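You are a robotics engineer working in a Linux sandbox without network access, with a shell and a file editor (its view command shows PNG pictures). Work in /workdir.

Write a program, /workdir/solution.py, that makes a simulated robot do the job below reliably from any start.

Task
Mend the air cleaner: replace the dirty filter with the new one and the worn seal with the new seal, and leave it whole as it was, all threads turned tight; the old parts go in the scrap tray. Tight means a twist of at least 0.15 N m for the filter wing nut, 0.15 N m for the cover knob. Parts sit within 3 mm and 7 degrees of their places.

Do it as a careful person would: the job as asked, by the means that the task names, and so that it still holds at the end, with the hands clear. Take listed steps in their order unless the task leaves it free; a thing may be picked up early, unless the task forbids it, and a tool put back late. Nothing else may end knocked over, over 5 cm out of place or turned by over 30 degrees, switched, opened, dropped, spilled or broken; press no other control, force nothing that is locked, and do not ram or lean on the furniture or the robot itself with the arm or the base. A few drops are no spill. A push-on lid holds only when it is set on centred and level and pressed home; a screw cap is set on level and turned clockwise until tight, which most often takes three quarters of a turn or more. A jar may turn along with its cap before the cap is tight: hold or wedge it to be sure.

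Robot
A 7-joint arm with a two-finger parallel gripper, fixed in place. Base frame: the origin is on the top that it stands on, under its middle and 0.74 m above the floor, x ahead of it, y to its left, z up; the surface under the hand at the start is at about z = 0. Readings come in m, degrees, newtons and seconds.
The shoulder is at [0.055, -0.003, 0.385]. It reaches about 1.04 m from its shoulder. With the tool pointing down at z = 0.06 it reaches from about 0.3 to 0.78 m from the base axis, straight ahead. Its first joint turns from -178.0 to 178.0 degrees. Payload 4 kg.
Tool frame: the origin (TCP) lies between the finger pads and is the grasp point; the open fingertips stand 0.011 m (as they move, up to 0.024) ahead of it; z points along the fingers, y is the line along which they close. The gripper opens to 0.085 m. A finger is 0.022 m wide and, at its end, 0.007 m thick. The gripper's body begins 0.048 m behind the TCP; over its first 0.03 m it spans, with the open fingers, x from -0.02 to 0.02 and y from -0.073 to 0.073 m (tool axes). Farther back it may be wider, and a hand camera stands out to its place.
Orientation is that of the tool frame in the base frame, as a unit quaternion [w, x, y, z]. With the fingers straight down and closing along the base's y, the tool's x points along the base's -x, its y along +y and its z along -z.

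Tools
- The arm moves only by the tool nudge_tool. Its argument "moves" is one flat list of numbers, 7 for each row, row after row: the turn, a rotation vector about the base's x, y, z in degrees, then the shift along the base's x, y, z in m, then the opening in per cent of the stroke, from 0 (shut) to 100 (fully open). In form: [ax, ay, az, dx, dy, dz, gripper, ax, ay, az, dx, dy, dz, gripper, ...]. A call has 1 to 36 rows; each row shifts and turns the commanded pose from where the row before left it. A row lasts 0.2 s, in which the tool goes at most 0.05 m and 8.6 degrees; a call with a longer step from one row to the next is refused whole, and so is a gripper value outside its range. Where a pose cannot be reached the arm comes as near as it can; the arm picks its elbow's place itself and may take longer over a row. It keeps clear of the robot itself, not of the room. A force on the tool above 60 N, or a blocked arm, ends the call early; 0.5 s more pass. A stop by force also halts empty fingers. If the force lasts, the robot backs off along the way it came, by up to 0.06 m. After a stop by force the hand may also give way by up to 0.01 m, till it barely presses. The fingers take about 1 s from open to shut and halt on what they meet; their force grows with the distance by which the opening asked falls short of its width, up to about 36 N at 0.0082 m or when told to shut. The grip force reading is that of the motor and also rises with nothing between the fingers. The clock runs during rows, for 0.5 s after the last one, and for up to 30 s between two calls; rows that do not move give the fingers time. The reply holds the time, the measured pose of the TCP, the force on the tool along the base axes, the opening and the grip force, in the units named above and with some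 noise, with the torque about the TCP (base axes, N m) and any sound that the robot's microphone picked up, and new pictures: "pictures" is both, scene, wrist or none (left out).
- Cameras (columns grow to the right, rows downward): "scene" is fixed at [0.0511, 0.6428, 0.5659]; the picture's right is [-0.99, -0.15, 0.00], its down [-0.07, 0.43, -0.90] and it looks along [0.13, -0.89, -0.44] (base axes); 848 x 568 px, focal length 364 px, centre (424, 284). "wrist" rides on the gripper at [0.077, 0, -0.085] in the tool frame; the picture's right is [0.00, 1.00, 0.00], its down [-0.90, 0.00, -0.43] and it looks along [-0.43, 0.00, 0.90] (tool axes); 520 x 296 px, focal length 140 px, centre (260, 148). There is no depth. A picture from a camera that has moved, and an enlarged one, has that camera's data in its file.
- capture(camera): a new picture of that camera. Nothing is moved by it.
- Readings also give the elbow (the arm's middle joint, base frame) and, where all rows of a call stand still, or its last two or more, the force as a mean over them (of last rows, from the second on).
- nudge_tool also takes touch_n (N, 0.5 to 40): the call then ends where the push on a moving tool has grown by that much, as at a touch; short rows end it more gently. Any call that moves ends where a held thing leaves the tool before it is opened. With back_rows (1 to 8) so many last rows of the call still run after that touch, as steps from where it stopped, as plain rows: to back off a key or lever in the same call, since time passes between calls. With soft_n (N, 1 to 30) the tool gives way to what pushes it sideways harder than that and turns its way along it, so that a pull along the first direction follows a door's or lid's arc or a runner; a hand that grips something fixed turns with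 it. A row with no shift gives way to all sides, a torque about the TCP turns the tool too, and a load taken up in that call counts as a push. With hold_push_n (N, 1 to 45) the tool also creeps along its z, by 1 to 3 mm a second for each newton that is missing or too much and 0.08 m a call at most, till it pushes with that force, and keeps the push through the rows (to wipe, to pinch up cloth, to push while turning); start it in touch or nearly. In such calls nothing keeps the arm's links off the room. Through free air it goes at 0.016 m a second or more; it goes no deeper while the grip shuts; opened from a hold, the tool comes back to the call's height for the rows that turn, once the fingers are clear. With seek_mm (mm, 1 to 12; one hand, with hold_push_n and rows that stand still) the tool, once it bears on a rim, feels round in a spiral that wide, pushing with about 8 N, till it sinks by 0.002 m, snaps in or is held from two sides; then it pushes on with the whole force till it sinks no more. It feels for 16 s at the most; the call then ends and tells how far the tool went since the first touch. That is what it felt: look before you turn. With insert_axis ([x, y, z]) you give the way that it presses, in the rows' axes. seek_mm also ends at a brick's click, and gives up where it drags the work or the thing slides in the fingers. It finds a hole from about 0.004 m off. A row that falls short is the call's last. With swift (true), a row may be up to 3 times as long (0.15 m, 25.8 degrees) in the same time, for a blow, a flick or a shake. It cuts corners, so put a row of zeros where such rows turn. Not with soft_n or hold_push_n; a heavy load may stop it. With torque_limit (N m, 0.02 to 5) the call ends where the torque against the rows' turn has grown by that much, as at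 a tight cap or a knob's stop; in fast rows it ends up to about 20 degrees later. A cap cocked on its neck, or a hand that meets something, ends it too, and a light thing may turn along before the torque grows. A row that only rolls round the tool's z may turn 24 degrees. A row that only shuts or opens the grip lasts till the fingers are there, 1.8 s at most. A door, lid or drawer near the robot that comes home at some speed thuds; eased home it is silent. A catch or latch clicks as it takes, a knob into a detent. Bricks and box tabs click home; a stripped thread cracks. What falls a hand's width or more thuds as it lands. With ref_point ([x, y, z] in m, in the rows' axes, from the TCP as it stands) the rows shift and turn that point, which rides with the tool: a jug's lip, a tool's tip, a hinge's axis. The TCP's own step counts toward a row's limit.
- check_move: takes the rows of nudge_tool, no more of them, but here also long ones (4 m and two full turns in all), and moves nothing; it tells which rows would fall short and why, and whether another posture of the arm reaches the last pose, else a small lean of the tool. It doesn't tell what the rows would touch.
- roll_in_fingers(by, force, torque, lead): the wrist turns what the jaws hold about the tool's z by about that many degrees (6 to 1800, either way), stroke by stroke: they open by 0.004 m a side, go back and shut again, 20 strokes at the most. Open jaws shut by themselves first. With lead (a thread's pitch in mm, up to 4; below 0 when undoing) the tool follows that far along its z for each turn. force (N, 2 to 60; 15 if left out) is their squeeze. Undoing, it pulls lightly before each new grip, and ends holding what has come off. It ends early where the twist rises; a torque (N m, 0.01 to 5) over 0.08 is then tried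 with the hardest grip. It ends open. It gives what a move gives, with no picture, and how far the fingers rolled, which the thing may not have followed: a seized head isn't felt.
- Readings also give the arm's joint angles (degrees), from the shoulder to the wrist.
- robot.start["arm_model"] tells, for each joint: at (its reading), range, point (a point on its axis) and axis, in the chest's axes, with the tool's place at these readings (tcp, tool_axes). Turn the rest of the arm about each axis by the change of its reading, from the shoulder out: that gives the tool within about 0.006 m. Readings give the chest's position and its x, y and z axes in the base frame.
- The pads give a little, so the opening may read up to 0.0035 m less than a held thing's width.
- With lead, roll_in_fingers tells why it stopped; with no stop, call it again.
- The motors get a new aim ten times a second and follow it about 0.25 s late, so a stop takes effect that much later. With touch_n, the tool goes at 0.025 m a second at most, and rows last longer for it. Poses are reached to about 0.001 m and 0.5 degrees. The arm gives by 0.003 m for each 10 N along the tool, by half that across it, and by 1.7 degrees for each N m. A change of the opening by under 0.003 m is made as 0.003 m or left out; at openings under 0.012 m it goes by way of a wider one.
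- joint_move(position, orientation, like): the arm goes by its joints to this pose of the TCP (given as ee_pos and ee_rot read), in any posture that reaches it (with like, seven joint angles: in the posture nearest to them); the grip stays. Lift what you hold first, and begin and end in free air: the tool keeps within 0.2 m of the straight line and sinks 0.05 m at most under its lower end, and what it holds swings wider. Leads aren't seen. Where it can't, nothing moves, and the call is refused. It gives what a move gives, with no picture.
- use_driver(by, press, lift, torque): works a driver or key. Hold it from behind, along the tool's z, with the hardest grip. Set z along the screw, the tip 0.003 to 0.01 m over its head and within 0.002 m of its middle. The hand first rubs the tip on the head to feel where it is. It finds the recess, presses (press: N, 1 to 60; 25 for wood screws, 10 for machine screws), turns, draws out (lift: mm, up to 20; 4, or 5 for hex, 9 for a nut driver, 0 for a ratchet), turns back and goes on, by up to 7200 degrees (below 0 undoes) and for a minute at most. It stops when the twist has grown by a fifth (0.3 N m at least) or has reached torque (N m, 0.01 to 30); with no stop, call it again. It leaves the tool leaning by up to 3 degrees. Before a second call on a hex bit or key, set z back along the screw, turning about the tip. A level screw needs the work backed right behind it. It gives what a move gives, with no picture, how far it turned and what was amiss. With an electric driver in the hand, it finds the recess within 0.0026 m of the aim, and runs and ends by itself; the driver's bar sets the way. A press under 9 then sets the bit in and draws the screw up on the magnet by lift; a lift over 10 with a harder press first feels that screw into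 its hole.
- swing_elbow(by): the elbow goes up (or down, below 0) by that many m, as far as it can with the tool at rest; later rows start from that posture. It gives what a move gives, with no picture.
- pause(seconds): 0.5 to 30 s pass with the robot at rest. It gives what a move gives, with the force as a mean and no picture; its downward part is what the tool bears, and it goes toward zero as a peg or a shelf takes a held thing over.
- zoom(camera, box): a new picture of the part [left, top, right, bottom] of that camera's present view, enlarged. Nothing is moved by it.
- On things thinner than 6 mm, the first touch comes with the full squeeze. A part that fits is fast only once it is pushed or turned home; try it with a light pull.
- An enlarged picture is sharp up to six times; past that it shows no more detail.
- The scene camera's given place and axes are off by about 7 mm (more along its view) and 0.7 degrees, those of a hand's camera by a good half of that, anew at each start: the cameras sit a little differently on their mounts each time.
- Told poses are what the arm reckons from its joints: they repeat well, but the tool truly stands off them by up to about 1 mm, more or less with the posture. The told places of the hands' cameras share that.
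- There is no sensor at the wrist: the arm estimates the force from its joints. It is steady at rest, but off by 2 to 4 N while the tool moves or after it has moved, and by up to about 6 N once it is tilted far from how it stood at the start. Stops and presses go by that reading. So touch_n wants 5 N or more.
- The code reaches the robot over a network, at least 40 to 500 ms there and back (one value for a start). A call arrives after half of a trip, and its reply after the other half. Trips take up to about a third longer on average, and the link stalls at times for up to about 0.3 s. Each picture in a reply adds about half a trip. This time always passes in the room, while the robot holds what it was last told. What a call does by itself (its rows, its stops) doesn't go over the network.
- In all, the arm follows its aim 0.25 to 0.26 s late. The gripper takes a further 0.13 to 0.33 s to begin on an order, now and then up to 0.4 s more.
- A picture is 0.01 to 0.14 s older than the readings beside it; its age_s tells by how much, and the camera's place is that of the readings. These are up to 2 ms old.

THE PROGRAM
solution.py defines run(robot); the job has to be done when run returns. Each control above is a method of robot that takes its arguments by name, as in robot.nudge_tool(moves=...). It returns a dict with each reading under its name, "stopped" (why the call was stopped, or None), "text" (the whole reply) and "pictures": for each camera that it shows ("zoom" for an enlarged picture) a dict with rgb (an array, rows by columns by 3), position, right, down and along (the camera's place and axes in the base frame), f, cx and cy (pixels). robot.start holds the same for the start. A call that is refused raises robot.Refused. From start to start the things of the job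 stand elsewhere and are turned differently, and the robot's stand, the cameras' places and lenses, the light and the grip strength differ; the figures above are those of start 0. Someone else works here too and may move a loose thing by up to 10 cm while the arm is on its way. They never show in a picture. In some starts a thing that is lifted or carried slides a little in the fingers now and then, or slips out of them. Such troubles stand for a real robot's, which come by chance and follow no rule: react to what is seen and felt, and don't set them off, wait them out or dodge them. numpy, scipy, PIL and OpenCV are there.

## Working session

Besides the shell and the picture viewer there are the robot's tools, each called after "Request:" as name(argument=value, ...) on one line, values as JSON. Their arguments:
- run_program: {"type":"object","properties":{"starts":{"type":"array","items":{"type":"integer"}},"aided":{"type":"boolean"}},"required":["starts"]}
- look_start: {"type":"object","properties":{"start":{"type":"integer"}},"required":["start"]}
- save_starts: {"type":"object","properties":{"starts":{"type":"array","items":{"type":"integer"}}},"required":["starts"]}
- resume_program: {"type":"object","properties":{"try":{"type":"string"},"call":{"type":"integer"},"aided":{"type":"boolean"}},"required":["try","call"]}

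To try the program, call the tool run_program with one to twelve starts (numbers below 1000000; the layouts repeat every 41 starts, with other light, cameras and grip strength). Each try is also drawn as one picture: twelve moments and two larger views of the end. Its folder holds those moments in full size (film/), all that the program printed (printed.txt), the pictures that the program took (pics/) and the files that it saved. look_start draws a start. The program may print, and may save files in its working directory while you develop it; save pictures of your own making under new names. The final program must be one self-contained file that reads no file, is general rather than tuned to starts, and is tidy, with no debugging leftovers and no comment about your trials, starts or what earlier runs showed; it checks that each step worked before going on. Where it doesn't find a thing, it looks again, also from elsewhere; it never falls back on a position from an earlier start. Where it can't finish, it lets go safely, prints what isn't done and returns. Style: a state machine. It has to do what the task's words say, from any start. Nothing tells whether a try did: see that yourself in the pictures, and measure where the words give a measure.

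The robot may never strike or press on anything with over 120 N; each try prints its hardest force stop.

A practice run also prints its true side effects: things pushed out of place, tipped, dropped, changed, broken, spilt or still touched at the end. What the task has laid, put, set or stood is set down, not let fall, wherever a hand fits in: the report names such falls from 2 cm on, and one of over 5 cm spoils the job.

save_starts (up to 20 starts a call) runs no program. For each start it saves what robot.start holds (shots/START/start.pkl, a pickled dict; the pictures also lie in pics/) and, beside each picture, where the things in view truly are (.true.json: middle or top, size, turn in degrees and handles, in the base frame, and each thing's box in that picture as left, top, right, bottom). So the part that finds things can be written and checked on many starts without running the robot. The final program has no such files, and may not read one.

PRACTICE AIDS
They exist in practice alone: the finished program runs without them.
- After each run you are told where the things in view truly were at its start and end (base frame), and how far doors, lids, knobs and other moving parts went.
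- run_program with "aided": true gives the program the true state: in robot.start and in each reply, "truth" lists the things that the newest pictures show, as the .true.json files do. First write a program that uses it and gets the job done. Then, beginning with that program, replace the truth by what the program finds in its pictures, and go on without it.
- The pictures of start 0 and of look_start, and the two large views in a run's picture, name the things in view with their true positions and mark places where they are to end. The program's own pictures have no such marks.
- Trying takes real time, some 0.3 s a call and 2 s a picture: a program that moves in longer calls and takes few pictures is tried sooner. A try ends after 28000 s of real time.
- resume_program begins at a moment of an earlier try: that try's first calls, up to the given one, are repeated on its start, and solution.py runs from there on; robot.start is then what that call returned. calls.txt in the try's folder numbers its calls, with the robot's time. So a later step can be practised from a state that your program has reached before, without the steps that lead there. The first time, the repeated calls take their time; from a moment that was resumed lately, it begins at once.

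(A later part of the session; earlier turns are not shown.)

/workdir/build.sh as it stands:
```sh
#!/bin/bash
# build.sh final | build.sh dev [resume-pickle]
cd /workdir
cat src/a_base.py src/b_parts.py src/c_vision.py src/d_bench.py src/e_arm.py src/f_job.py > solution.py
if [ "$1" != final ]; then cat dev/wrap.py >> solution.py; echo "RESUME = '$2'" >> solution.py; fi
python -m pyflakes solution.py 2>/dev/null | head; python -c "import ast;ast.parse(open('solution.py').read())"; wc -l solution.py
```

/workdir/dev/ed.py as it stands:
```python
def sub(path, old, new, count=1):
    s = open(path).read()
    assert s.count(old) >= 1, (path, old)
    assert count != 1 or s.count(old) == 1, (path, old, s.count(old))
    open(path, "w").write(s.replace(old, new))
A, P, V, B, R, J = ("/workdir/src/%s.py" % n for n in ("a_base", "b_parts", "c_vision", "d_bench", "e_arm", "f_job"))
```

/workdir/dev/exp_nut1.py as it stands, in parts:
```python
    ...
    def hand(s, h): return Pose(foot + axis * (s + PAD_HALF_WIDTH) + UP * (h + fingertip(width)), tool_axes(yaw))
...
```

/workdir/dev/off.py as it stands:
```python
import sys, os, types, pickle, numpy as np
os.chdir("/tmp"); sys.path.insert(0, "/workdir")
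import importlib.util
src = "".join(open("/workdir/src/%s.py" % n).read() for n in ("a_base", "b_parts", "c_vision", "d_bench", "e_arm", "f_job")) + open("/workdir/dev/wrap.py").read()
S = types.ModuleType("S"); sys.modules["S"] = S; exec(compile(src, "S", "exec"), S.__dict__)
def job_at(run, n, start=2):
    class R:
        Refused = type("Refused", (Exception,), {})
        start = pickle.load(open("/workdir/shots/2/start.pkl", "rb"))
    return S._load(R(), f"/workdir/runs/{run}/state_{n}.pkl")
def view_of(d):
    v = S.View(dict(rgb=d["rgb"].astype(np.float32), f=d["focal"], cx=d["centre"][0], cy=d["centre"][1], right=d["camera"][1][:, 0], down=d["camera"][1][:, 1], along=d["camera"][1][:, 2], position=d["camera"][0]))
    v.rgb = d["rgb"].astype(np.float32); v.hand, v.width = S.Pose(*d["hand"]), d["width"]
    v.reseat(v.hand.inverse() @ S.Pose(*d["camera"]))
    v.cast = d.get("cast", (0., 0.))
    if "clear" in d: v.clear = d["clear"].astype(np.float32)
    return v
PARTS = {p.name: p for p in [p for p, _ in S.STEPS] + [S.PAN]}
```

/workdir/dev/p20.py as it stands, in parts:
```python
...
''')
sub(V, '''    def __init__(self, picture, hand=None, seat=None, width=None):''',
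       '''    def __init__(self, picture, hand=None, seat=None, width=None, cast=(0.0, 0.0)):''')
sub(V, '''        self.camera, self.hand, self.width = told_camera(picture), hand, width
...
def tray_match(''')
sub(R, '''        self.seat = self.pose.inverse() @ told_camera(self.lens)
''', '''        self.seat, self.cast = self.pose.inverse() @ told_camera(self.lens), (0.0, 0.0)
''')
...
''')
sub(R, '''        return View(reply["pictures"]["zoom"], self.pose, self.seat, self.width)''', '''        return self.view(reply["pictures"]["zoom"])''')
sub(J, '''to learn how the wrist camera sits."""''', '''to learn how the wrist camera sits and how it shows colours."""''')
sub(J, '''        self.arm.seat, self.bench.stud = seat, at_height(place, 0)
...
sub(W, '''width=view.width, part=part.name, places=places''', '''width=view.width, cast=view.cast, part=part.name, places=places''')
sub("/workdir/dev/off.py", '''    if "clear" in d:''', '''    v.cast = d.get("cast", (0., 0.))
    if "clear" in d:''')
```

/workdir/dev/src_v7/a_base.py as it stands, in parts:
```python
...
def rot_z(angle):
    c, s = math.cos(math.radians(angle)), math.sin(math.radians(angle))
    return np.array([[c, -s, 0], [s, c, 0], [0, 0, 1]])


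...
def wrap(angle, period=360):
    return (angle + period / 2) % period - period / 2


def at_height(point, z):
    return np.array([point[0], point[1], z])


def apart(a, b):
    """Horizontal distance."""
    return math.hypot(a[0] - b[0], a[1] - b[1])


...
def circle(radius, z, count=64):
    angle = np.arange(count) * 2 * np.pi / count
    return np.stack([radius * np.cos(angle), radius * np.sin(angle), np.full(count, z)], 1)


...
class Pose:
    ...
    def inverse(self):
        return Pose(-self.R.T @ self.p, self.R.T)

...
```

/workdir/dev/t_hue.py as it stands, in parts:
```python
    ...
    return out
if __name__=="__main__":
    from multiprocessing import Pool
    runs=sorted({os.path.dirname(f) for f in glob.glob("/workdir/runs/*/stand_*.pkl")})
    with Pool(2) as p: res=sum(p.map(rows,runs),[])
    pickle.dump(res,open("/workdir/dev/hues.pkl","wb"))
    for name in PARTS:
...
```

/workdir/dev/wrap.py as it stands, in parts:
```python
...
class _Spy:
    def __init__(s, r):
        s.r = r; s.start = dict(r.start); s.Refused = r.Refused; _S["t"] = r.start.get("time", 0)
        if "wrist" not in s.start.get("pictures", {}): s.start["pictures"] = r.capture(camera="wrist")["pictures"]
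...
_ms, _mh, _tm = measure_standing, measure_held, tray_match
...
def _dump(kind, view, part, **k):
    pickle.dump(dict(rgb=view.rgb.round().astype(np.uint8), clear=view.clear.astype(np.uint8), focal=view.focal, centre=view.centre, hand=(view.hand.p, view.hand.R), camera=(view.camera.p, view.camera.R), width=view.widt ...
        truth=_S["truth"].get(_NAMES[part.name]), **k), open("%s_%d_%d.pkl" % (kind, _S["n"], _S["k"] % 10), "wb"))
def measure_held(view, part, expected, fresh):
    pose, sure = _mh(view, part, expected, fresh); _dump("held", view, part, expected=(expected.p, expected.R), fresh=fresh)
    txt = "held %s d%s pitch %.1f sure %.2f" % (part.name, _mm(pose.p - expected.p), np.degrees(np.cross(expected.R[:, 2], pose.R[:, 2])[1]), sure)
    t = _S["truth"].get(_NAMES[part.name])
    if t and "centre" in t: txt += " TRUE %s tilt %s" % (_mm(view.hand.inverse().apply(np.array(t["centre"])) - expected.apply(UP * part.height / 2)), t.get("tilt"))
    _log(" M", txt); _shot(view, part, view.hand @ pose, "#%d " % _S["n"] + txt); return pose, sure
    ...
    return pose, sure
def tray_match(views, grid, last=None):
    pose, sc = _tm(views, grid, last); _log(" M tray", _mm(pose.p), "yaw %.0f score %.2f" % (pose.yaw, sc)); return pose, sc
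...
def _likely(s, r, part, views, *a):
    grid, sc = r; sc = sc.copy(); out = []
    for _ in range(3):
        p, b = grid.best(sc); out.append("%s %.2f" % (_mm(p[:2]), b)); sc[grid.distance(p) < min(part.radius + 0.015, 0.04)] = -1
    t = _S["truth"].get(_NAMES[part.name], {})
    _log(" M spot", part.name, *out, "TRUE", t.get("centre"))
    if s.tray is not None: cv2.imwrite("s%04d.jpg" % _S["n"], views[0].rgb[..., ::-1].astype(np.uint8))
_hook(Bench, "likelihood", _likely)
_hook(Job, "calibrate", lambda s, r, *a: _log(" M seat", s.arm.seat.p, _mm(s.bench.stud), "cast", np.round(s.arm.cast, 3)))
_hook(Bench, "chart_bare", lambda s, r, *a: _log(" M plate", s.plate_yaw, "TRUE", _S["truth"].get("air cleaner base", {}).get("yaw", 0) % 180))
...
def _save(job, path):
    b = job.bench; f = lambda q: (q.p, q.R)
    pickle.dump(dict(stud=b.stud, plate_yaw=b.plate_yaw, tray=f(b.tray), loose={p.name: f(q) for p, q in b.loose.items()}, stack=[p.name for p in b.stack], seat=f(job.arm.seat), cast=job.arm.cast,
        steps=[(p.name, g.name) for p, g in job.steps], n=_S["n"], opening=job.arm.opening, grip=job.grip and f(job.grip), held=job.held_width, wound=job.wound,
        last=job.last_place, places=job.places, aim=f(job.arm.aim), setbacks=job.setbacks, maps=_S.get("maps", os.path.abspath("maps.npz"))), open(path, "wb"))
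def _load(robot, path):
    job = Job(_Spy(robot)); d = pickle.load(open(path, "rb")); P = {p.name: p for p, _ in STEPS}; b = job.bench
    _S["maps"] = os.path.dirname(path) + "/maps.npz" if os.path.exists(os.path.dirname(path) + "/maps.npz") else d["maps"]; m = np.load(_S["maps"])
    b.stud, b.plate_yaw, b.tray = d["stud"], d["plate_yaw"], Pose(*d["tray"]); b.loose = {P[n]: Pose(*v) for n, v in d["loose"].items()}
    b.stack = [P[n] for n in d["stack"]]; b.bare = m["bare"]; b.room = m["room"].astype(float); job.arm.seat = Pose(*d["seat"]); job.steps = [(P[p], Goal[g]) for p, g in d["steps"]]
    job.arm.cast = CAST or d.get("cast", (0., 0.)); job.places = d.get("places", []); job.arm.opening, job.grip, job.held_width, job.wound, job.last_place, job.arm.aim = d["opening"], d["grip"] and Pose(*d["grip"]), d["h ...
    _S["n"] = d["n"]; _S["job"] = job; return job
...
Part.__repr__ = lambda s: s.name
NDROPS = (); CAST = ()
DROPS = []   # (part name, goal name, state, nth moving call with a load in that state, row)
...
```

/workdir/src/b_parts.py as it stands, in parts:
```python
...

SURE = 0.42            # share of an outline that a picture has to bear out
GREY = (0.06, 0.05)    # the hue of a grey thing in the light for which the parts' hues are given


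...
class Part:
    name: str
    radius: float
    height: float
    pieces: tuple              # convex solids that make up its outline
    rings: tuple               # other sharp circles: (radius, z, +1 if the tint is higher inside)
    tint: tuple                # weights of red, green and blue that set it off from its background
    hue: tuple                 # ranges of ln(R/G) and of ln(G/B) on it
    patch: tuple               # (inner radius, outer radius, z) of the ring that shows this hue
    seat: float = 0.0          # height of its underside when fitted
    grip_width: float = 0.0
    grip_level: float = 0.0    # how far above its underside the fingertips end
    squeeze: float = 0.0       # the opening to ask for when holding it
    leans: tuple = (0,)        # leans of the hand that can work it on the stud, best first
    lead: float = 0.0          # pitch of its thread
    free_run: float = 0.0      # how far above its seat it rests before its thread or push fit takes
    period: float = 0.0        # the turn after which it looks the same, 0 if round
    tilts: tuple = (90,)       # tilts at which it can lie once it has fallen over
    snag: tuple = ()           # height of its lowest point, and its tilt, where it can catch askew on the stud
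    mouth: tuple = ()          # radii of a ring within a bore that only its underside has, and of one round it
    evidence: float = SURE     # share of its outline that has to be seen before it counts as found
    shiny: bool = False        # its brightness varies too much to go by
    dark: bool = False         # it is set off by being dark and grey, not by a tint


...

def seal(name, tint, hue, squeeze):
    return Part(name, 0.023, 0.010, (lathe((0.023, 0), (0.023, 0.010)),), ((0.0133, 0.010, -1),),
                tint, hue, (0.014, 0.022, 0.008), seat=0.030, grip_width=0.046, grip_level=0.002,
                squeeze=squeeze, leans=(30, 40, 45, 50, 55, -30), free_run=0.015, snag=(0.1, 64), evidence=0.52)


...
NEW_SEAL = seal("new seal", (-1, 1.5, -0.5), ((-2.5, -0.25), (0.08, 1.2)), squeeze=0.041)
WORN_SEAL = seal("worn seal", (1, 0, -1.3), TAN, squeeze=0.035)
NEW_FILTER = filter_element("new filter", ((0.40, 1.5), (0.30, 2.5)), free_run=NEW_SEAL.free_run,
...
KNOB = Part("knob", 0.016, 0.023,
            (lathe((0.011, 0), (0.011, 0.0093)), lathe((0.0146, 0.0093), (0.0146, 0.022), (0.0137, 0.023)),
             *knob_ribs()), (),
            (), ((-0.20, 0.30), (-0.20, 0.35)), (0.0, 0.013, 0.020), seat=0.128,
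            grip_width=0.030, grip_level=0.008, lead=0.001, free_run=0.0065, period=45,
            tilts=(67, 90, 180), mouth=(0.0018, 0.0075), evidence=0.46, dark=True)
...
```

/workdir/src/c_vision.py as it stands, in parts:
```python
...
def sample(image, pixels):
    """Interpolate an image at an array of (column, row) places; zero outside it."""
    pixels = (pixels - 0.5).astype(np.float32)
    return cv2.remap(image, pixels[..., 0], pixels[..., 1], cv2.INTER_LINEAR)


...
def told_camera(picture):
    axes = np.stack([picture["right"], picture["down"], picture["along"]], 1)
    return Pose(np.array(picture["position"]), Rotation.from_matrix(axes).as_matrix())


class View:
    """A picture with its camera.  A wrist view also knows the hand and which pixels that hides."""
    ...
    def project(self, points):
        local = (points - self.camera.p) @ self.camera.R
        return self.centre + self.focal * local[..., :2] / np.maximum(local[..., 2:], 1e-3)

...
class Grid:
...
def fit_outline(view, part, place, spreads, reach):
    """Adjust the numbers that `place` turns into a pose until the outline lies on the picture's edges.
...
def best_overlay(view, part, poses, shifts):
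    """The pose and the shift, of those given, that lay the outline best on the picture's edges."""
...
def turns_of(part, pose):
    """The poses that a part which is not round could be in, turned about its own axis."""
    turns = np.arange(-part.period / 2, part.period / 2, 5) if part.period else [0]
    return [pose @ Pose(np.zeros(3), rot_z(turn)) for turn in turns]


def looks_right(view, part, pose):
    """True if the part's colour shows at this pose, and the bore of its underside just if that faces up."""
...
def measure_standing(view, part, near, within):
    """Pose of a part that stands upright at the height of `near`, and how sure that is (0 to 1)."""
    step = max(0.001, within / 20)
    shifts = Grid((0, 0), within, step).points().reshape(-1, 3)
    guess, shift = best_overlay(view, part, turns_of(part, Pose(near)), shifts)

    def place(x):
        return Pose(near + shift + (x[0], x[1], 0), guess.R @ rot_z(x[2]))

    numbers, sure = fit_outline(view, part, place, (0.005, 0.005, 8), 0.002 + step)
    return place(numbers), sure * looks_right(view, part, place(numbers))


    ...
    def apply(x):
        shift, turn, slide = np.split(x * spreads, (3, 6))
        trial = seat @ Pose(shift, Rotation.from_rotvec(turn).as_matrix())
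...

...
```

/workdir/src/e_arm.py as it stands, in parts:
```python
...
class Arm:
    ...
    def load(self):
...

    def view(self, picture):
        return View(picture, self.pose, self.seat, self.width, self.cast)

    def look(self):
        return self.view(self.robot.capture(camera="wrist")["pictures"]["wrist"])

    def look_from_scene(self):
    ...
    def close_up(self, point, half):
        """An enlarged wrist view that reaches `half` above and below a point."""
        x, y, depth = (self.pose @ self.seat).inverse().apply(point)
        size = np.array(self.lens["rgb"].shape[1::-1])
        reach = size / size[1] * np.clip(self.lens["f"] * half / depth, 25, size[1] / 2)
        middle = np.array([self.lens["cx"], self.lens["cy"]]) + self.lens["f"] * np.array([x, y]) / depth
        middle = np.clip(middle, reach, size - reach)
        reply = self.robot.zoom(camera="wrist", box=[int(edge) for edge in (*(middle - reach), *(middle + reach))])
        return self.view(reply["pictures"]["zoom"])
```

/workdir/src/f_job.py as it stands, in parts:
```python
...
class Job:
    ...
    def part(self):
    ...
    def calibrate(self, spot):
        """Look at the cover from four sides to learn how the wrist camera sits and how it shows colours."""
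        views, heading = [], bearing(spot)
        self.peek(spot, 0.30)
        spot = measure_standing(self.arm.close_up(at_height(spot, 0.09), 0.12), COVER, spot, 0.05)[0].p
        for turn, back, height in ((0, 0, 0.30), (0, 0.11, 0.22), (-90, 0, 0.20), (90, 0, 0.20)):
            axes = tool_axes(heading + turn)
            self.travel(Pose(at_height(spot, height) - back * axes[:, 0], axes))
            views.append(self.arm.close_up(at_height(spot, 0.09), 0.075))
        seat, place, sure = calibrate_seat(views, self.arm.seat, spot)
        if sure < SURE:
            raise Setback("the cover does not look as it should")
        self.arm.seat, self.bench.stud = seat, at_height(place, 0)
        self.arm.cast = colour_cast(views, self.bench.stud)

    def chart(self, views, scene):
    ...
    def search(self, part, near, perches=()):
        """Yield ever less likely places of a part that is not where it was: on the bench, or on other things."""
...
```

```bash
cd /workdir/dev; python - <<'E'
import pickle, numpy as np, collections, glob, re
g=collections.defaultdict(list)
for run in sorted(glob.glob("/workdir/runs/0[456]*")):
    try: log=open(run+"/log.txt").read().splitlines()
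    except: continue
    st=""
    for l in log:
        m=re.search(r"STATE (\w+)",l)
        if m: st=m[1]
        m=re.match(r"\s*[\d.]+ #(\d+)  ?M (knob|cover|wing nut|dirty filter|worn seal|new seal|new filter|base) \[(\S+) (\S+) (\S+)\] d\[\S+ \S+\] yaw (\S+) sure (\S+) TRUE \[(\S+) (\S+) (\S+)\] tilt (\S+)",l)
        if m and st!="find" and np.linalg.norm([float(m[k]) for k in (8,9,10)])<3 and m[11] in("0","None"):
            g[(m[2],round(float(m[5])),st)].append((float(m[7]),run[-12:],int(m[1])))
        m=re.match(r"\s*[\d.]+ #(\d+)  ?M held (knob|cover|wing nut|dirty filter|worn seal|new seal|new filter) d\[.*?\] pitch \S+ sure (\S+)",l)
        if m: g[("held "+m[2],0,st)].append((float(m[3]),run[-12:],int(m[1])))
for k in sorted(g):
    v=sorted(g[k]); a=np.array([x[0] for x in v])
    print(k,len(a),np.percentile(a,[0,5,25,50,100]).round(2),[x for x in v[:3] if x[0]<.55])
E
```

```text
('base', 0, 'check') 173 [0.77 0.82 0.91 0.95 0.99] []
('base', 0, 'fit') 130 [0.76 0.85 0.91 0.96 0.99] []
('base', 0, 'lift_off') 147 [0.74 0.81 0.88 0.94 1.  ] []
('base', 0, 'look_ahead') 220 [0.69 0.86 0.93 0.95 1.  ] []
('base', 0, 'press') 28 [0.73 0.8  0.83 0.88 0.99] []
('base', 0, 'tighten') 2 [0.95 0.95 0.95 0.95 0.95] []
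('base', 0, 'unscrew') 68 [0.77 0.82 0.9  0.94 0.98] []
('cover', 0, 'check') 57 [0.79 0.89 0.94 0.96 0.99] []
('cover', 0, 'pick_up') 68 [0.84 0.89 0.94 0.96 1.  ] []
('cover', 30, 'check') 147 [0.55 0.89 0.92 0.96 0.99] []
('cover', 30, 'fit') 22 [0.94 0.95 0.96 0.97 0.98] []
('cover', 30, 'lift_off') 152 [0.89 0.94 0.97 0.98 1.  ] []
('cover', 30, 'look_ahead') 42 [0.9  0.95 0.97 0.98 0.99] []
('cover', 30, 'press') 38 [0.95 0.95 0.97 0.97 0.99] []
('cover', 30, 'survey') 22 [0.   0.   0.12 0.4  0.84] [(0.0, '/046_start85', 22), (0.0, '048_start204', 21), (0.0, 's/042_start8', 17)]
('cover', 30, 'unscrew') 75 [0.85 0.88 0.9  0.91 0.93] []
('dirty filter', 0, 'pick_up') 1 [0.86 0.86 0.86 0.86 0.86] []
('dirty filter', 4, 'check') 57 [0.72 0.83 0.86 0.89 0.97] []
('dirty filter', 40, 'lift_off') 62 [0.82 0.85 0.89 0.9  0.95] []
('held cover', 0, 'fit') 46 [0.68 0.88 0.93 0.96 0.98] []
('held cover', 0, 'lift_off') 31 [0.4  0.64 0.82 0.92 0.97] [(0.4, '/045_start24', 867)]
('held cover', 0, 'pick_up') 65 [0.76 0.79 0.91 0.95 0.99] []
('held cover', 0, 'set_down') 59 [0.41 0.58 0.78 0.92 1.  ] [(0.41, '/045_start24', 874), (0.45, '063_start254', 557), (0.53, '/042_start22', 130)]
('held dirty filter', 0, 'lift_off') 26 [0.52 0.53 0.64 0.8  0.94] [(0.52, '/042_start19', 226), (0.53, '/045_start24', 253), (0.54, '/045_start33', 314)]
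('held dirty filter', 0, 'pick_up') 1 [0.7 0.7 0.7 0.7 0.7] []
('held dirty filter', 0, 'set_down') 59 [0.54 0.57 0.68 0.83 0.95] [(0.54, '/042_start19', 234), (0.54, '/045_start37', 251), (0.54, '048_start218', 302)]
('held knob', 0, 'fit') 53 [0.49 0.57 0.63 0.71 0.91] [(0.49, '/046_start93', 593)]
('held knob', 0, 'lift_off') 29 [0.38 0.39 0.45 0.55 0.82] [(0.38, '/045_start34', 93), (0.39, '/045_start35', 90), (0.4, '/042_start21', 95)]
('held knob', 0, 'pick_up') 60 [0.42 0.62 0.67 0.71 0.83] [(0.42, '/046_start93', 588)]
('held knob', 0, 'set_down') 58 [0.   0.38 0.44 0.5  0.82] [(0.0, '063_start251', 132), (0.34, '/045_start33', 98), (0.38, '/042_start22', 101)]
('held new filter', 0, 'fit') 59 [0.   0.72 0.84 0.88 0.98] [(0.0, '/040_start36', 581)]
('held new filter', 0, 'lift_off') 3 [0.55 0.57 0.63 0.71 0.86] []
('held new filter', 0, 'pick_up') 73 [0.53 0.66 0.8  0.88 1.  ] [(0.53, '/042_start19', 315)]
('held new filter', 0, 'set_down') 3 [0.57 0.58 0.6  0.64 0.83] []
('held new seal', 0, 'fit') 59 [0.42 0.5  0.72 0.75 0.98] [(0.42, '048_start220', 340), (0.47, '048_start200', 413), (0.49, '/045_start33', 877)]
('held new seal', 0, 'lift_off') 3 [0.48 0.49 0.53 0.59 0.75] [(0.48, '/045_start33', 839)]
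('held new seal', 0, 'pick_up') 76 [0.44 0.46 0.57 0.7  0.99] [(0.44, '/045_start33', 868), (0.45, '/042_start36', 288), (0.45, '/045_start33', 1067)]
('held new seal', 0, 'set_down') 3 [0.42 0.43 0.48 0.53 0.77] [(0.42, '/045_start33', 848), (0.53, '/045_start33', 654)]
('held wing nut', 0, 'fit') 57 [0.42 0.45 0.57 0.67 0.91] [(0.42, '/046_start89', 375), (0.43, '054_start230', 1127), (0.44, '/046_start90', 434)]
('held wing nut', 0, 'lift_off') 27 [0.49 0.52 0.59 0.63 0.89] [(0.49, '/045_start34', 198), (0.51, '/045_start37', 213)]
('held wing nut', 0, 'pick_up') 89 [0.   0.54 0.66 0.73 1.  ] [(0.0, '/042_start21', 461), (0.0, '054_start228', 509), (0.0, '054_start228', 795)]
('held wing nut', 0, 'set_down') 58 [0.23 0.54 0.64 0.68 0.98] [(0.23, '/046_start86', 246), (0.38, '063_start248', 240), (0.5, '/045_start35', 201)]
('held worn seal', 0, 'lift_off') 27 [0.   0.24 0.5  0.62 0.87] [(0.0, '/045_start33', 370), (0.17, '/042_start12', 300), (0.41, '/042_start36', 260)]
('held worn seal', 0, 'pick_up') 4 [0.46 0.47 0.5  0.53 0.74] [(0.46, '/045_start23', 358), (0.52, '/042_start12', 363), (0.54, '/046_start83', 485)]
('held worn seal', 0, 'set_down') 56 [0.   0.45 0.56 0.64 0.93] [(0.0, '/046_start83', 450), (0.42, '/042_start36', 270), (0.42, '063_start246', 310)]
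('knob', 0, 'check') 57 [0.88 0.9  0.95 0.97 1.  ] []
('knob', 0, 'pick_up') 60 [0.86 0.93 0.95 0.97 1.  ] []
('knob', 128, 'check') 49 [0.8  0.84 0.89 0.93 0.99] []
('knob', 128, 'unscrew') 70 [0.84 0.85 0.9  0.93 1.  ] []
('knob', 134, 'unscrew') 5 [0.86 0.88 0.96 0.97 1.  ] []
('new filter', 0, 'pick_up') 73 [0.   0.84 0.9  0.93 0.98] [(0.0, '/040_start36', 477), (0.0, '/040_start36', 644)]
('new filter', 40, 'check') 44 [0.88 0.89 0.92 0.94 0.96] []
('new filter', 40, 'press') 1 [0.94 0.94 0.94 0.94 0.94] []
('new filter', 55, 'press') 5 [0.61 0.66 0.85 0.86 0.91] []
('new seal', 0, 'check') 2 [0.73 0.73 0.74 0.74 0.75] []
('new seal', 0, 'pick_up') 80 [0.3  0.43 0.71 0.74 0.98] [(0.3, '/040_start36', 342), (0.33, '/040_start36', 364), (0.35, '/040_start36', 385)]
('new seal', 45, 'check') 3 [0.72 0.72 0.74 0.75 0.76] []
('wing nut', 0, 'check') 55 [0.   0.46 0.59 0.66 0.93] [(0.0, '/040_start25', 241), (0.0, '/040_start36', 263), (0.45, '048_start204', 243)]
('wing nut', 0, 'pick_up') 91 [0.   0.58 0.71 0.79 0.93] [(0.0, '/040_start36', 705), (0.0, '/040_start36', 725), (0.0, '/040_start36', 742)]
('wing nut', 88, 'check') 49 [0.65 0.7  0.73 0.77 0.86] []
('wing nut', 88, 'unscrew') 61 [0.55 0.58 0.62 0.67 0.87] []
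('wing nut', 95, 'tighten') 2 [0.76 0.76 0.78 0.8  0.83] []
('wing nut', 95, 'unscrew') 4 [0.71 0.72 0.74 0.76 0.84] []
('worn seal', 0, 'pick_up') 3 [0.51 0.53 0.61 0.71 0.88] [(0.51, '/042_start12', 358)]
('worn seal', 4, 'check') 50 [0.27 0.44 0.68 0.75 0.97] [(0.27, '048_start204', 305), (0.41, '063_start248', 311), (0.43, '/042_start13', 273)]
('worn seal', 30, 'lift_off') 59 [0.   0.52 0.58 0.63 0.76] [(0.0, '063_start249', 310), (0.0, '063_start256', 316), (0.49, '063_start253', 269)]
```

```bash
cd /workdir/dev; cp -r src_v7/* ../src/; cat > p21.py <<'E'
from ed import *
sub(P, '''SURE = 0.42    # share of an outline that a picture has to bear out
''', '''SURE = 0.42            # share of an outline that a picture has to bear out
GREY = (0.06, 0.05)    # the hue of a grey thing in the light for which the parts' colours are given
''')
sub(V, '''    def __init__(self, picture, hand=None, seat=None, width=None):
        self.rgb = cv2.GaussianBlur(picture["rgb"].astype(np.float32), (0, 0), 0.7)''',
       '''    def __init__(self, picture, hand=None, seat=None, width=None, gains=1):
        self.rgb = cv2.GaussianBlur(picture["rgb"].astype(np.float32), (0, 0), 0.7) * np.float32(gains)''')
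sub(V, '''def tray_match(''', '''def white_balance(views, stud):
    """The gains of red, green and blue that undo a colour cast, told by the grey knob on top of the cleaner."""
    ring = stud + circle(KNOB.radius / 2, KNOB.seat + KNOB.height)[None]
    hues = [sample(np.dstack([view.red_green, view.green_blue]), view.project(ring))[0] for view in views]
    red, blue = np.clip(np.median(np.vstack(hues), 0) - GREY, -0.2, 0.2)
    return np.exp([-red, 0, blue])


def tray_match(''')
sub(R, '''        self.seat = self.pose.inverse() @ told_camera(self.lens)
''', '''        self.seat, self.gains = self.pose.inverse() @ told_camera(self.lens), np.ones(3)
''')
sub(R, '''    def look(self):
        return View(self.robot.capture(camera="wrist")["pictures"]["wrist"], self.pose, self.seat, self.width)
''', '''    def view(self, picture):
        return View(picture, self.pose, self.seat, self.width, self.gains)

    def look(self):
        return self.view(self.robot.capture(camera="wrist")["pictures"]["wrist"])
''')
sub(R, '''        return View(reply["pictures"]["zoom"], self.pose, self.seat, self.width)''', '''        return self.view(reply["pictures"]["zoom"])''')
sub(J, '''to learn how the wrist camera sits."""''', '''to learn how the wrist camera sits and how it shows colours."""''')
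sub(J, '''        self.arm.seat, self.bench.stud = seat, at_height(place, 0)
''', '''        self.arm.seat, self.bench.stud = seat, at_height(place, 0)
        self.arm.gains = self.arm.gains * white_balance(views, self.bench.stud)
''')
W = "/workdir/dev/wrap.py"
sub(W, '"cast", np.round(s.arm.cast, 3)', '"gains", np.round(s.arm.gains, 3)')
sub(W, 'cast=job.arm.cast,', 'gains=job.arm.gains,')
sub(W, 'job.arm.cast = CAST or d.get("cast", (0., 0.));', 'job.arm.gains = np.array(GAINS or d.get("gains", (1., 1, 1)));')
sub(W, 'CAST = ()', 'GAINS = ()')
sub(W, 'cast=view.cast, ', '', 0)
sub(W, 'view.rgb.round().astype(np.uint8)', 'view.rgb.round().clip(0, 255).astype(np.uint8)')
sub(W, 'views[0].rgb[..., ::-1].astype(np.uint8)', 'views[0].rgb[..., ::-1].clip(0, 255).astype(np.uint8)')
sub("/workdir/dev/off.py", '''    v.cast = d.get("cast", (0., 0.))
''', '')
E
python p21.py; cd ..; ./build.sh dev; awk 'length>120' src/*.py
cat > dev/t_c.py <<'E'
from off import *
import glob, collections, dataclasses
res=pickle.load(open("/workdir/dev/hues.pkl","rb"))
cast={r:np.median([x[4:6] for x in res if x[0]==r and x[2]=="knob"],0)-S.GREY for r in {x[0] for x in res if x[2]=="knob"}}
TINTS=[(1,0,-1.3),(1,0,-1.2),(1,0,-1.1),(1,0,-1.0)]
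def one(f):
    d=pickle.load(open(f,"rb")); run=f.split("/")[-2]
    if d["part"]!="worn seal" or run not in cast or not d["truth"] or "centre" not in d["truth"]: return None
    t=np.array(d["truth"]["centre"]); part=PARTS[d["part"]]
    held="held_" in f
    if not held and (abs(t[2]-.005-d["near"][2])>.002 or S.apart(t,d["near"])>d["within"]): return None
    o=[];e=[]
    g=np.exp([-cast[run][0],0,cast[run][1]])
    for gains,tint in [(1,TINTS[0])]+[(g,t_) for t_ in TINTS]:
        v=view_of(dict(d,rgb=d["rgb"]*np.float32(gains))); p=dataclasses.replace(part,tint=tint)
        if held:
            pose,sure=S._mh(v,p,S.Pose(*d["expected"]),d["fresh"]); pose=v.hand@pose
        else: pose,sure=S._ms(v,p,d["near"],d["within"])
        o.append(sure); e.append(np.linalg.norm(pose.apply(S.UP*.005)-t)*1e3)
    return ("held" if held else "z%.0f"%(d["near"][2]*1e3)),f[14:],o,e
if __name__=="__main__":
    from multiprocessing import Pool
    with Pool(2) as p: r=[x for x in p.map(one,sorted(glob.glob("/workdir/runs/*/stand_*.pkl")+glob.glob("/workdir/runs/*/held_*.pkl")),20) if x]
    for k in sorted({x[0] for x in r}):
        a=np.array([x[2] for x in r if x[0]==k]); e=np.array([x[3] for x in r if x[0]==k]); print(k,len(a))
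        for j in range(a.shape[1]): print("   ",j,np.percentile(a[:,j],[0,3,10,25,50,100]).round(2),"err",np.percentile(e[:,j],[50,90,100]).round(1))
        for x in r:
            if x[0]==k and x[2][1]<.45: print("      ",x[1],np.round(x[2],2))
E
cd dev; time python t_c.py
```

```text
2202 solution.py
held 66
    0 [0.   0.2  0.45 0.52 0.58 0.94] err [  1.   3. 343.]
    1 [0.   0.25 0.45 0.52 0.58 0.96] err [  1.1   3.  342.9]
    2 [0.   0.16 0.41 0.54 0.6  0.92] err [  1.1   3.1 343.1]
    3 [0.   0.14 0.41 0.51 0.58 0.9 ] err [  1.    3.1 343. ]
    4 [0.   0.11 0.4  0.52 0.57 0.88] err [  1.1   3.6 343.1]
       042_start12/held_300_6.pkl [0.21 0.26 0.17 0.14 0.11]
       042_start36/held_260_6.pkl [0.41 0.39 0.4  0.41 0.39]
       042_start36/held_270_7.pkl [0.34 0.36 0.38 0.38 0.41]
       045_start23/held_372_5.pkl [0.46 0.45 0.45 0.38 0.33]
       045_start33/held_370_4.pkl [0.   0.11 0.   0.   0.  ]
       046_start83/held_450_3.pkl [0. 0. 0. 0. 0.]
       063_start254/held_302_7.pkl [0.64 0.42 0.4  0.41 0.38]
z0 3
    0 [0.53 0.55 0.58 0.64 0.75 0.86] err [0.4 0.5 0.6]
    1 [0.54 0.55 0.58 0.64 0.75 0.88] err [0.4 0.5 0.6]
    2 [0.46 0.48 0.51 0.59 0.72 0.81] err [0.4 0.6 0.7]
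    3 [0.48 0.49 0.52 0.58 0.68 0.76] err [0.4 0.7 0.8]
    4 [0.47 0.48 0.5  0.54 0.61 0.81] err [0.4 0.4 0.4]
z30 57
    0 [0.   0.   0.   0.58 0.63 0.76] err [0.8 1.3 1.9]
    1 [0.46 0.54 0.55 0.59 0.66 0.87] err [0.6 1.3 1.9]
    2 [0.55 0.55 0.62 0.69 0.75 1.  ] err [0.6 1.1 1.7]
    3 [0.65 0.67 0.72 0.79 0.86 0.99] err [0.6 1.1 1.7]
    4 [0.77 0.79 0.82 0.88 0.92 0.97] err [0.6 1.1 1.7]
z4 42
    0 [0.39 0.44 0.54 0.67 0.75 1.  ] err [0.9 1.5 2.3]
    1 [0.2  0.38 0.52 0.68 0.74 0.97] err [0.8 1.5 2.3]
    2 [0.25 0.37 0.45 0.58 0.73 0.97] err [0.8 1.5 2.2]
    3 [0.19 0.2  0.28 0.41 0.57 0.94] err [0.9 1.5 2.2]
    4 [0.   0.   0.11 0.19 0.35 0.87] err [0.9 1.5 2.1]
       042_start13/stand_273_8.pkl [0.45 0.4  0.46 0.34 0.31]
       048_start204/stand_305_6.pkl [0.39 0.38 0.25 0.2  0.19]
       048_start222/stand_285_3.pkl [0.64 0.2  0.45 0.49 0.5 ]
       063_start248/stand_311_7.pkl [0.43 0.42 0.4  0.41 0.33]
real	0m23.234s
user	0m40.649s
sys	0m2.759s
```

```bash
cd /workdir/dev; python - <<'E'
import re
s=open("t_c.py").read()
s=s.replace("TINTS=[(1,0,-1.3),(1,0,-1.2),(1,0,-1.1),(1,0,-1.0)]","TINTS=[(1,0,-1.3),(1,0,-1.45),(1,0,-1.6),(1,0,-1.0,1),(.5,.5,-1.0,1),(2,0,-2,1),(0,0,-1)]")
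s=s.replace("p=dataclasses.replace(part,tint=tint)","p=dataclasses.replace(part,tint=tint[:3],shiny=len(tint)>3)")
open("t_c2.py","w").write(s)
E
time python t_c2.py; cd ..; python tile.py view/a.jpg 3 500 runs/048_start204/m0305_*.jpg runs/048_start222/m0285_*.jpg runs/063_start248/m0311_*.jpg runs/042_start13/m0273_*.jpg runs/063_start249/m0310_1.jpg runs/063_start254/m0302_7.jpg
```

```text
held 66
    0 [0.   0.2  0.45 0.52 0.58 0.94] err [  1.   3. 343.]
    1 [0.   0.25 0.45 0.52 0.58 0.96] err [  1.1   3.  342.9]
    2 [0.   0.31 0.43 0.5  0.57 0.97] err [  1.1   3.6 343. ]
    3 [0.12 0.34 0.45 0.5  0.57 0.98] err [  0.9   3.5 343. ]
    4 [0.16 0.23 0.44 0.51 0.55 0.92] err [  1.1   3.3 342.9]
    5 [0.   0.21 0.44 0.49 0.54 0.93] err [  1.1   3.1 342.8]
    6 [0.28 0.35 0.43 0.51 0.56 0.93] err [  1.1   3.6 342.9]
    7 [0.12 0.26 0.33 0.49 0.54 0.99] err [  1.1   4.4 343.1]
       042_start12/held_300_6.pkl [0.21 0.26 0.31 0.35 0.22 0.13 0.35 0.28]
       042_start36/held_260_6.pkl [0.41 0.39 0.4  0.65 0.61 0.61 0.62 0.58]
       042_start36/held_270_7.pkl [0.34 0.36 0.33 0.34 0.44 0.38 0.39 0.27]
       045_start23/held_372_5.pkl [0.46 0.45 0.45 0.45 0.4  0.41 0.39 0.45]
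       045_start33/held_370_4.pkl [0.   0.11 0.14 0.17 0.23 0.22 0.33 0.26]
       046_start83/held_450_3.pkl [0.   0.   0.   0.12 0.16 0.   0.28 0.12]
       063_start254/held_302_7.pkl [0.64 0.42 0.41 0.63 0.53 0.51 0.53 0.61]
z0 3
    0 [0.53 0.55 0.58 0.64 0.75 0.86] err [0.4 0.5 0.6]
    1 [0.54 0.55 0.58 0.64 0.75 0.88] err [0.4 0.5 0.6]
    2 [0.56 0.57 0.59 0.64 0.72 0.88] err [0.4 0.5 0.5]
    3 [0.55 0.56 0.58 0.63 0.72 0.84] err [0.4 0.9 1. ]
    4 [0.31 0.34 0.4  0.53 0.75 0.79] err [0.4 0.5 0.5]
    5 [0.38 0.4  0.45 0.56 0.75 0.77] err [0.5 0.5 0.5]
    6 [0.43 0.45 0.49 0.59 0.75 0.79] err [0.5 0.5 0.5]
    7 [0.22 0.24 0.29 0.38 0.53 0.58] err [1.3 8.1 9.8]
z30 57
    0 [0.   0.   0.   0.58 0.63 0.76] err [0.8 1.3 1.9]
    1 [0.46 0.54 0.55 0.59 0.66 0.87] err [0.6 1.3 1.9]
    2 [0.42 0.45 0.47 0.53 0.58 0.76] err [0.9 1.6 2. ]
    3 [0.32 0.42 0.45 0.49 0.54 0.67] err [1.1 1.7 2.2]
    4 [0.3  0.36 0.4  0.42 0.46 0.66] err [0.9 1.5 1.8]
    5 [0.35 0.39 0.42 0.44 0.49 0.69] err [0.8 1.5 1.8]
    6 [0.3  0.39 0.42 0.44 0.46 0.66] err [0.9 1.5 1.9]
    7 [0.   0.16 0.18 0.21 0.27 0.47] err [3.4 4.9 5.5]
z4 42
    0 [0.39 0.44 0.54 0.67 0.75 1.  ] err [0.9 1.5 2.3]
    1 [0.2  0.38 0.52 0.68 0.74 0.97] err [0.8 1.5 2.3]
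    2 [0.3  0.41 0.59 0.7  0.76 0.93] err [0.8 1.5 2.3]
    3 [0.43 0.51 0.62 0.7  0.76 0.96] err [0.9 1.5 2.3]
    4 [0.23 0.25 0.39 0.55 0.73 0.97] err [0.9 1.4 2.2]
    5 [0.24 0.27 0.38 0.52 0.72 1.  ] err [0.9 1.4 2.1]
    6 [0.19 0.27 0.38 0.56 0.73 1.  ] err [0.9 1.4 2.2]
    7 [0.41 0.45 0.54 0.58 0.74 0.99] err [0.7 1.2 2.1]
       042_start13/stand_273_8.pkl [0.45 0.4  0.44 0.61 0.43 0.26 0.43 0.47]
       048_start204/stand_305_6.pkl [0.39 0.38 0.3  0.53 0.23 0.24 0.19 0.58]
       048_start222/stand_285_3.pkl [0.64 0.2  0.61 0.65 0.55 0.51 0.56 0.61]
       063_start248/stand_311_7.pkl [0.43 0.42 0.4  0.43 0.33 0.41 0.33 0.56]
real	0m42.762s
user	1m20.139s
sys	0m2.648s
```

View /workdir/view/a.jpg

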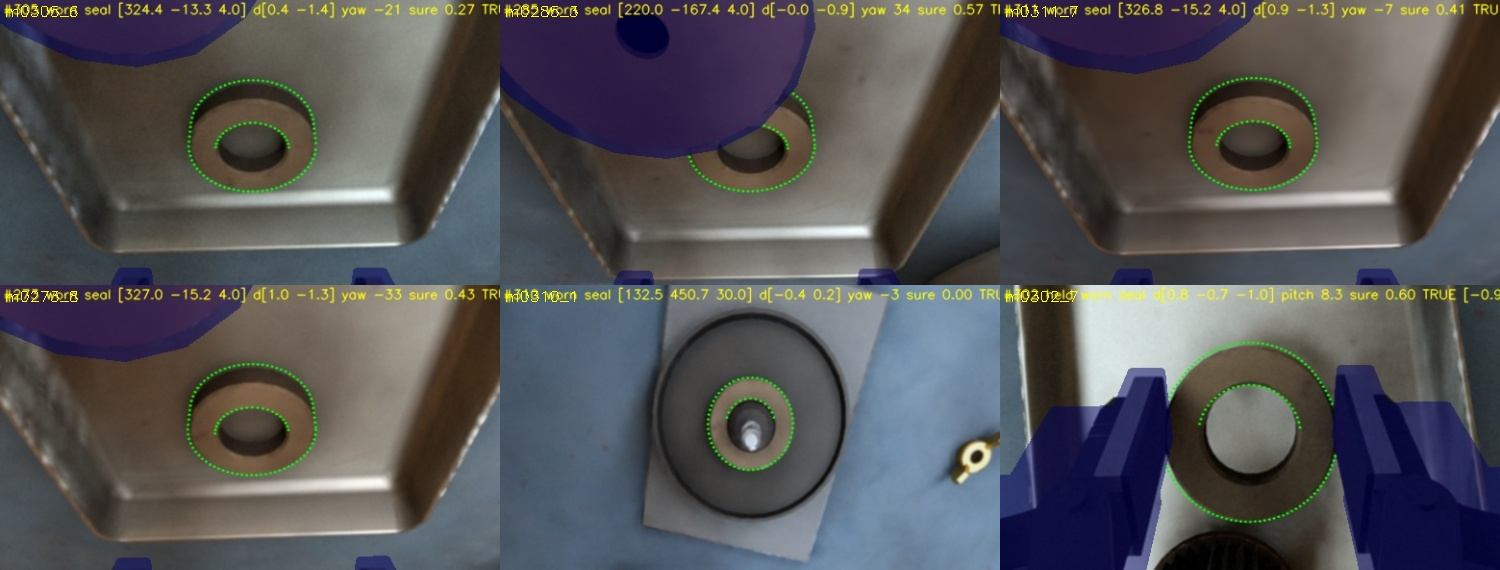

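```bash
cd /workdir/dev; cat > p22.py <<'E'
from ed import *
sub(P, '''    seat: float = 0.0          # height''', '''    other_tints: tuple = ()    # such weights for backgrounds much darker or lighter than itself
    seat: float = 0.0          # height''')
sub(P, '''def seal(name, tint, hue, squeeze):''', '''def seal(name, tint, hue, **more):''')
sub(P, '''                squeeze=squeeze, leans=(30, 40, 45, 50, 55, -30), free_run=0.015, snag=(0.1, 64), evidence=0.52)''',
       '''                leans=(30, 40, 45, 50, 55, -30), free_run=0.015, snag=(0.1, 64), evidence=0.52, **more)''')
sub(P, '''TAN, squeeze=0.035)''', '''TAN, squeeze=0.035, other_tints=((1, 0, -1), (1, 0, -1.8)))''')
sub(V, '''    guess, shift = best_overlay(view, part, turns_of(part, Pose(near)), shifts)

    def place(x):
        return Pose(near + shift + (x[0], x[1], 0), guess.R @ rot_z(x[2]))

    numbers, sure = fit_outline(view, part, place, (0.005, 0.005, 8), 0.002 + step)
    return place(numbers), sure * looks_right(view, part, place(numbers))
''', '''
    def fit(model):
        guess, shift = best_overlay(view, model, turns_of(part, Pose(near)), shifts)

        def place(x):
            return Pose(near + shift + (x[0], x[1], 0), guess.R @ rot_z(x[2]))

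        numbers, sure = fit_outline(view, model, place, (0.005, 0.005, 8), 0.002 + step)
        return place(numbers), sure * looks_right(view, part, place(numbers))

    models = [part] + [dataclasses.replace(part, tint=tint) for tint in part.other_tints]
    return max(map(fit, models), key=lambda found: found[1])
''')
E
python p22.py; cat > t_c3.py <<'E'
from off import *
import glob, collections, dataclasses
res=pickle.load(open("/workdir/dev/hues.pkl","rb"))
cast={r:np.median([x[4:6] for x in res if x[0]==r and x[2]=="knob"],0)-S.GREY for r in {x[0] for x in res if x[2]=="knob"}}
def one(f):
    d=pickle.load(open(f,"rb")); run=f.split("/")[-2]
    if run not in cast or not d["truth"] or "centre" not in d["truth"] or d["part"] in ("base","cover"): return None
    t=np.array(d["truth"]["centre"]); part=PARTS[d["part"]]
    right=abs(t[2]-part.height/2-d["near"][2])<.002 and S.apart(t,d["near"])<d["within"] and not d["truth"].get("tilt")
    o=[];e=[]
    for gains,p in ((1,dataclasses.replace(part,other_tints=())),(np.exp([-cast[run][0],0,cast[run][1]]),part)):
        v=view_of(dict(d,rgb=d["rgb"]*np.float32(gains)))
        pose,sure=S._ms(v,p,d["near"],d["within"])
        o.append(sure); e.append(np.linalg.norm(pose.apply(S.UP*part.height/2)-t)*1e3)
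    return (part.name,"z%.0f"%(d["near"][2]*1e3),right),f[14:],o,e
if __name__=="__main__":
    from multiprocessing import Pool
    with Pool(2) as p: r=[x for x in p.map(one,sorted(glob.glob("/workdir/runs/*/stand_*.pkl")),20) if x]
    for k in sorted({x[0] for x in r}):
        a=np.array([x[2] for x in r if x[0]==k]); e=np.array([x[3] for x in r if x[0]==k]); print(k,len(a))
        for j in range(a.shape[1]): print("   ",j,np.percentile(a[:,j],[0,3,10,50,90,100]).round(2),"err",np.percentile(e[:,j],[50,90,100]).round(1))
        for x in r:
            if x[0]==k and k[2] and x[2][1]<.5: print("      ",x[1],np.round(x[2],2))
E
time python t_c3.py
```

```text
('dirty filter', 'z0', True) 1
    0 [0.9 0.9 0.9 0.9 0.9 0.9] err [1.1 1.1 1.1]
    1 [0.9 0.9 0.9 0.9 0.9 0.9] err [1.2 1.2 1.2]
('dirty filter', 'z4', True) 49
    0 [0.8  0.82 0.84 0.9  0.94 0.97] err [0.6 1.3 2. ]
    1 [0.72 0.81 0.85 0.89 0.94 0.97] err [0.6 1.3 2.1]
('dirty filter', 'z40', True) 57
    0 [0.85 0.86 0.87 0.9  0.93 0.96] err [0.6 1.  1.7]
    1 [0.84 0.86 0.87 0.9  0.94 0.97] err [0.6 1.1 1.7]
('knob', 'z0', False) 3
    0 [0.   0.02 0.06 0.31 0.45 0.48] err [139.3 175.9 185. ]
    1 [0.   0.02 0.06 0.29 0.4  0.43] err [139.2 175.8 184.9]
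('knob', 'z0', True) 104
    0 [0.88 0.9  0.92 0.97 1.   1.  ] err [0.9 1.4 2.3]
    1 [0.88 0.91 0.93 0.96 1.   1.  ] err [0.9 1.4 2.3]
('knob', 'z128', np.False_) 16
    0 [0.   0.   0.   0.34 0.38 0.39] err [  5.7 233.3 264.3]
    1 [0.   0.   0.   0.33 0.37 0.41] err [  5.7 233.2 264.3]
('knob', 'z128', True) 106
    0 [0.83 0.85 0.91 0.95 0.98 1.  ] err [0.8 1.2 1.8]
    1 [0.83 0.89 0.91 0.94 0.99 1.  ] err [0.8 1.2 1.8]
('knob', 'z134', np.False_) 112
    0 [0.   0.   0.35 0.4  0.44 0.51] err [  7.    7.2 266.7]
    1 [0.   0.   0.35 0.4  0.45 0.5 ] err [  7.    7.2 266.4]
('knob', 'z134', True) 10
    0 [0.94 0.94 0.95 0.97 0.99 1.  ] err [1.1 1.5 1.9]
    1 [0.9  0.91 0.93 0.97 0.99 0.99] err [1.1 1.5 1.9]
('new filter', 'z-0', False) 1
    0 [0. 0. 0. 0. 0. 0.] err [0.4 0.4 0.4]
    1 [0. 0. 0. 0. 0. 0.] err [0.3 0.3 0.3]
('new filter', 'z0', False) 6
    0 [0. 0. 0. 0. 0. 0.] err [0.6 1.1 1.1]
    1 [0. 0. 0. 0. 0. 0.] err [0.6 1.  1.1]
('new filter', 'z0', True) 60
    0 [0.8  0.84 0.87 0.93 0.98 1.  ] err [0.7 1.2 2.2]
    1 [0.81 0.83 0.87 0.93 0.97 1.  ] err [0.7 1.2 2.2]
('new filter', 'z40', False) 55
    0 [0.   0.   0.   0.22 0.91 0.96] err [ 12.2 154.7 207.3]
    1 [0.   0.   0.   0.19 0.92 0.96] err [ 12.2 154.4 204.7]
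('new filter', 'z40', True) 38
    0 [0.87 0.89 0.91 0.94 0.96 0.97] err [0.7 1.1 1.5]
    1 [0.88 0.89 0.9  0.93 0.96 0.97] err [0.7 1.1 1.5]
('new filter', 'z55', np.False_) 92
    0 [0.   0.   0.   0.   0.69 0.88] err [ 15.   15.1 209.2]
    1 [0.   0.   0.   0.   0.67 0.89] err [ 15.   15.1 209.9]
('new filter', 'z55', True) 1
    0 [0.88 0.88 0.88 0.88 0.88 0.88] err [1.5 1.5 1.5]
    1 [0.91 0.91 0.91 0.91 0.91 0.91] err [1.5 1.5 1.5]
('new seal', 'z0', np.False_) 8
    0 [0.   0.12 0.4  0.67 0.73 0.74] err [ 76.6 319.1 319.1]
    1 [0.   0.12 0.4  0.65 0.73 0.74] err [ 76.6 319.1 319.1]
('new seal', 'z0', True) 72
    0 [0.42 0.49 0.68 0.75 0.78 0.96] err [ 0.6  1.6 13. ]
    1 [0.4  0.48 0.68 0.75 0.78 0.96] err [ 0.6  1.4 13. ]
       042_start36/stand_283_9.pkl [0.45 0.4 ]
       048_start200/stand_402_5.pkl [0.42 0.41]
       054_start230/stand_360_2.pkl [0.46 0.45]
('new seal', 'z30', np.False_) 70
    0 [0.   0.   0.   0.29 0.34 0.44] err [ 13.3  15.2 306.7]
    1 [0.   0.   0.   0.28 0.36 0.39] err [ 13.2  15.2 306.9]
('new seal', 'z45', False) 67
    0 [0.   0.   0.   0.68 0.77 0.81] err [  2.1   6.  308.2]
    1 [0.   0.   0.   0.68 0.78 0.83] err [  2.1   6.  308.2]
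('new seal', 'z45', True) 3
    0 [0.7  0.7  0.7  0.71 0.72 0.72] err [2.1 2.1 2.1]
    1 [0.67 0.67 0.68 0.69 0.72 0.72] err [2.1 2.1 2.1]
('wing nut', 'z0', np.False_) 1
    0 [0.59 0.59 0.59 0.59 0.59 0.59] err [183.4 183.4 183.4]
    1 [0.62 0.62 0.62 0.62 0.62 0.62] err [183.5 183.5 183.5]
('wing nut', 'z0', True) 119
    0 [0.45 0.51 0.56 0.71 0.85 0.93] err [0.8 1.3 2. ]
    1 [0.48 0.55 0.6  0.73 0.87 0.98] err [0.8 1.3 2. ]
       063_start249/stand_267_5.pkl [0.45 0.48]
('wing nut', 'z88', np.False_) 26
    0 [0.   0.   0.   0.29 0.76 0.8 ] err [ 82.7 168.6 256.3]
    1 [0.   0.   0.   0.29 0.78 0.79] err [ 82.6 168.6 256.2]
('wing nut', 'z88', True) 97
    0 [0.54 0.57 0.62 0.73 0.81 0.87] err [0.8 1.2 2.2]
    1 [0.52 0.59 0.63 0.73 0.81 0.91] err [0.8 1.2 2.2]
('wing nut', 'z95', np.False_) 111
    0 [0.   0.   0.   0.56 0.65 0.73] err [  7.5 112.4 258.8]
    1 [0.   0.   0.   0.55 0.65 0.76] err [  7.5 112.4 258.8]
('wing nut', 'z95', True) 12
    0 [0.75 0.75 0.76 0.81 0.87 0.89] err [1.1 1.2 1.3]
    1 [0.71 0.72 0.74 0.82 0.86 0.86] err [1.1 1.2 1.3]
('worn seal', 'z0', np.False_) 1
    0 [0.57 0.57 0.57 0.57 0.57 0.57] err [344.8 344.8 344.8]
    1 [0.57 0.57 0.57 0.57 0.57 0.57] err [344.8 344.8 344.8]
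('worn seal', 'z0', True) 3
    0 [0.53 0.55 0.58 0.75 0.84 0.86] err [0.4 0.5 0.6]
    1 [0.6  0.61 0.63 0.75 0.86 0.88] err [0.4 0.8 0.9]
('worn seal', 'z30', np.False_) 21
    0 [0.28 0.29 0.31 0.49 0.73 0.8 ] err [10.2 11.1 11.1]
    1 [0.4  0.41 0.42 0.47 0.87 0.9 ] err [10.1 11.1 11.1]
('worn seal', 'z30', True) 57
    0 [0.   0.   0.   0.63 0.72 0.76] err [0.8 1.3 1.9]
    1 [0.77 0.79 0.82 0.92 0.96 0.97] err [0.6 1.1 1.7]
('worn seal', 'z4', np.False_) 1
    0 [0.7 0.7 0.7 0.7 0.7 0.7] err [273.3 273.3 273.3]
    1 [0.75 0.75 0.75 0.75 0.75 0.75] err [273.4 273.4 273.4]
('worn seal', 'z4', True) 42
    0 [0.39 0.44 0.54 0.75 0.91 1.  ] err [0.9 1.5 2.3]
    1 [0.51 0.57 0.61 0.78 0.92 1.  ] err [0.8 1.4 2.3]
('worn seal', 'z45', np.False_) 78
    0 [0.   0.   0.   0.   0.29 0.59] err [15.  15.1 15.2]
    1 [0.   0.01 0.11 0.26 0.56 0.78] err [15.  15.1 15.2]
real	2m25.378s
user	4m38.580s
sys	0m6.051s
```

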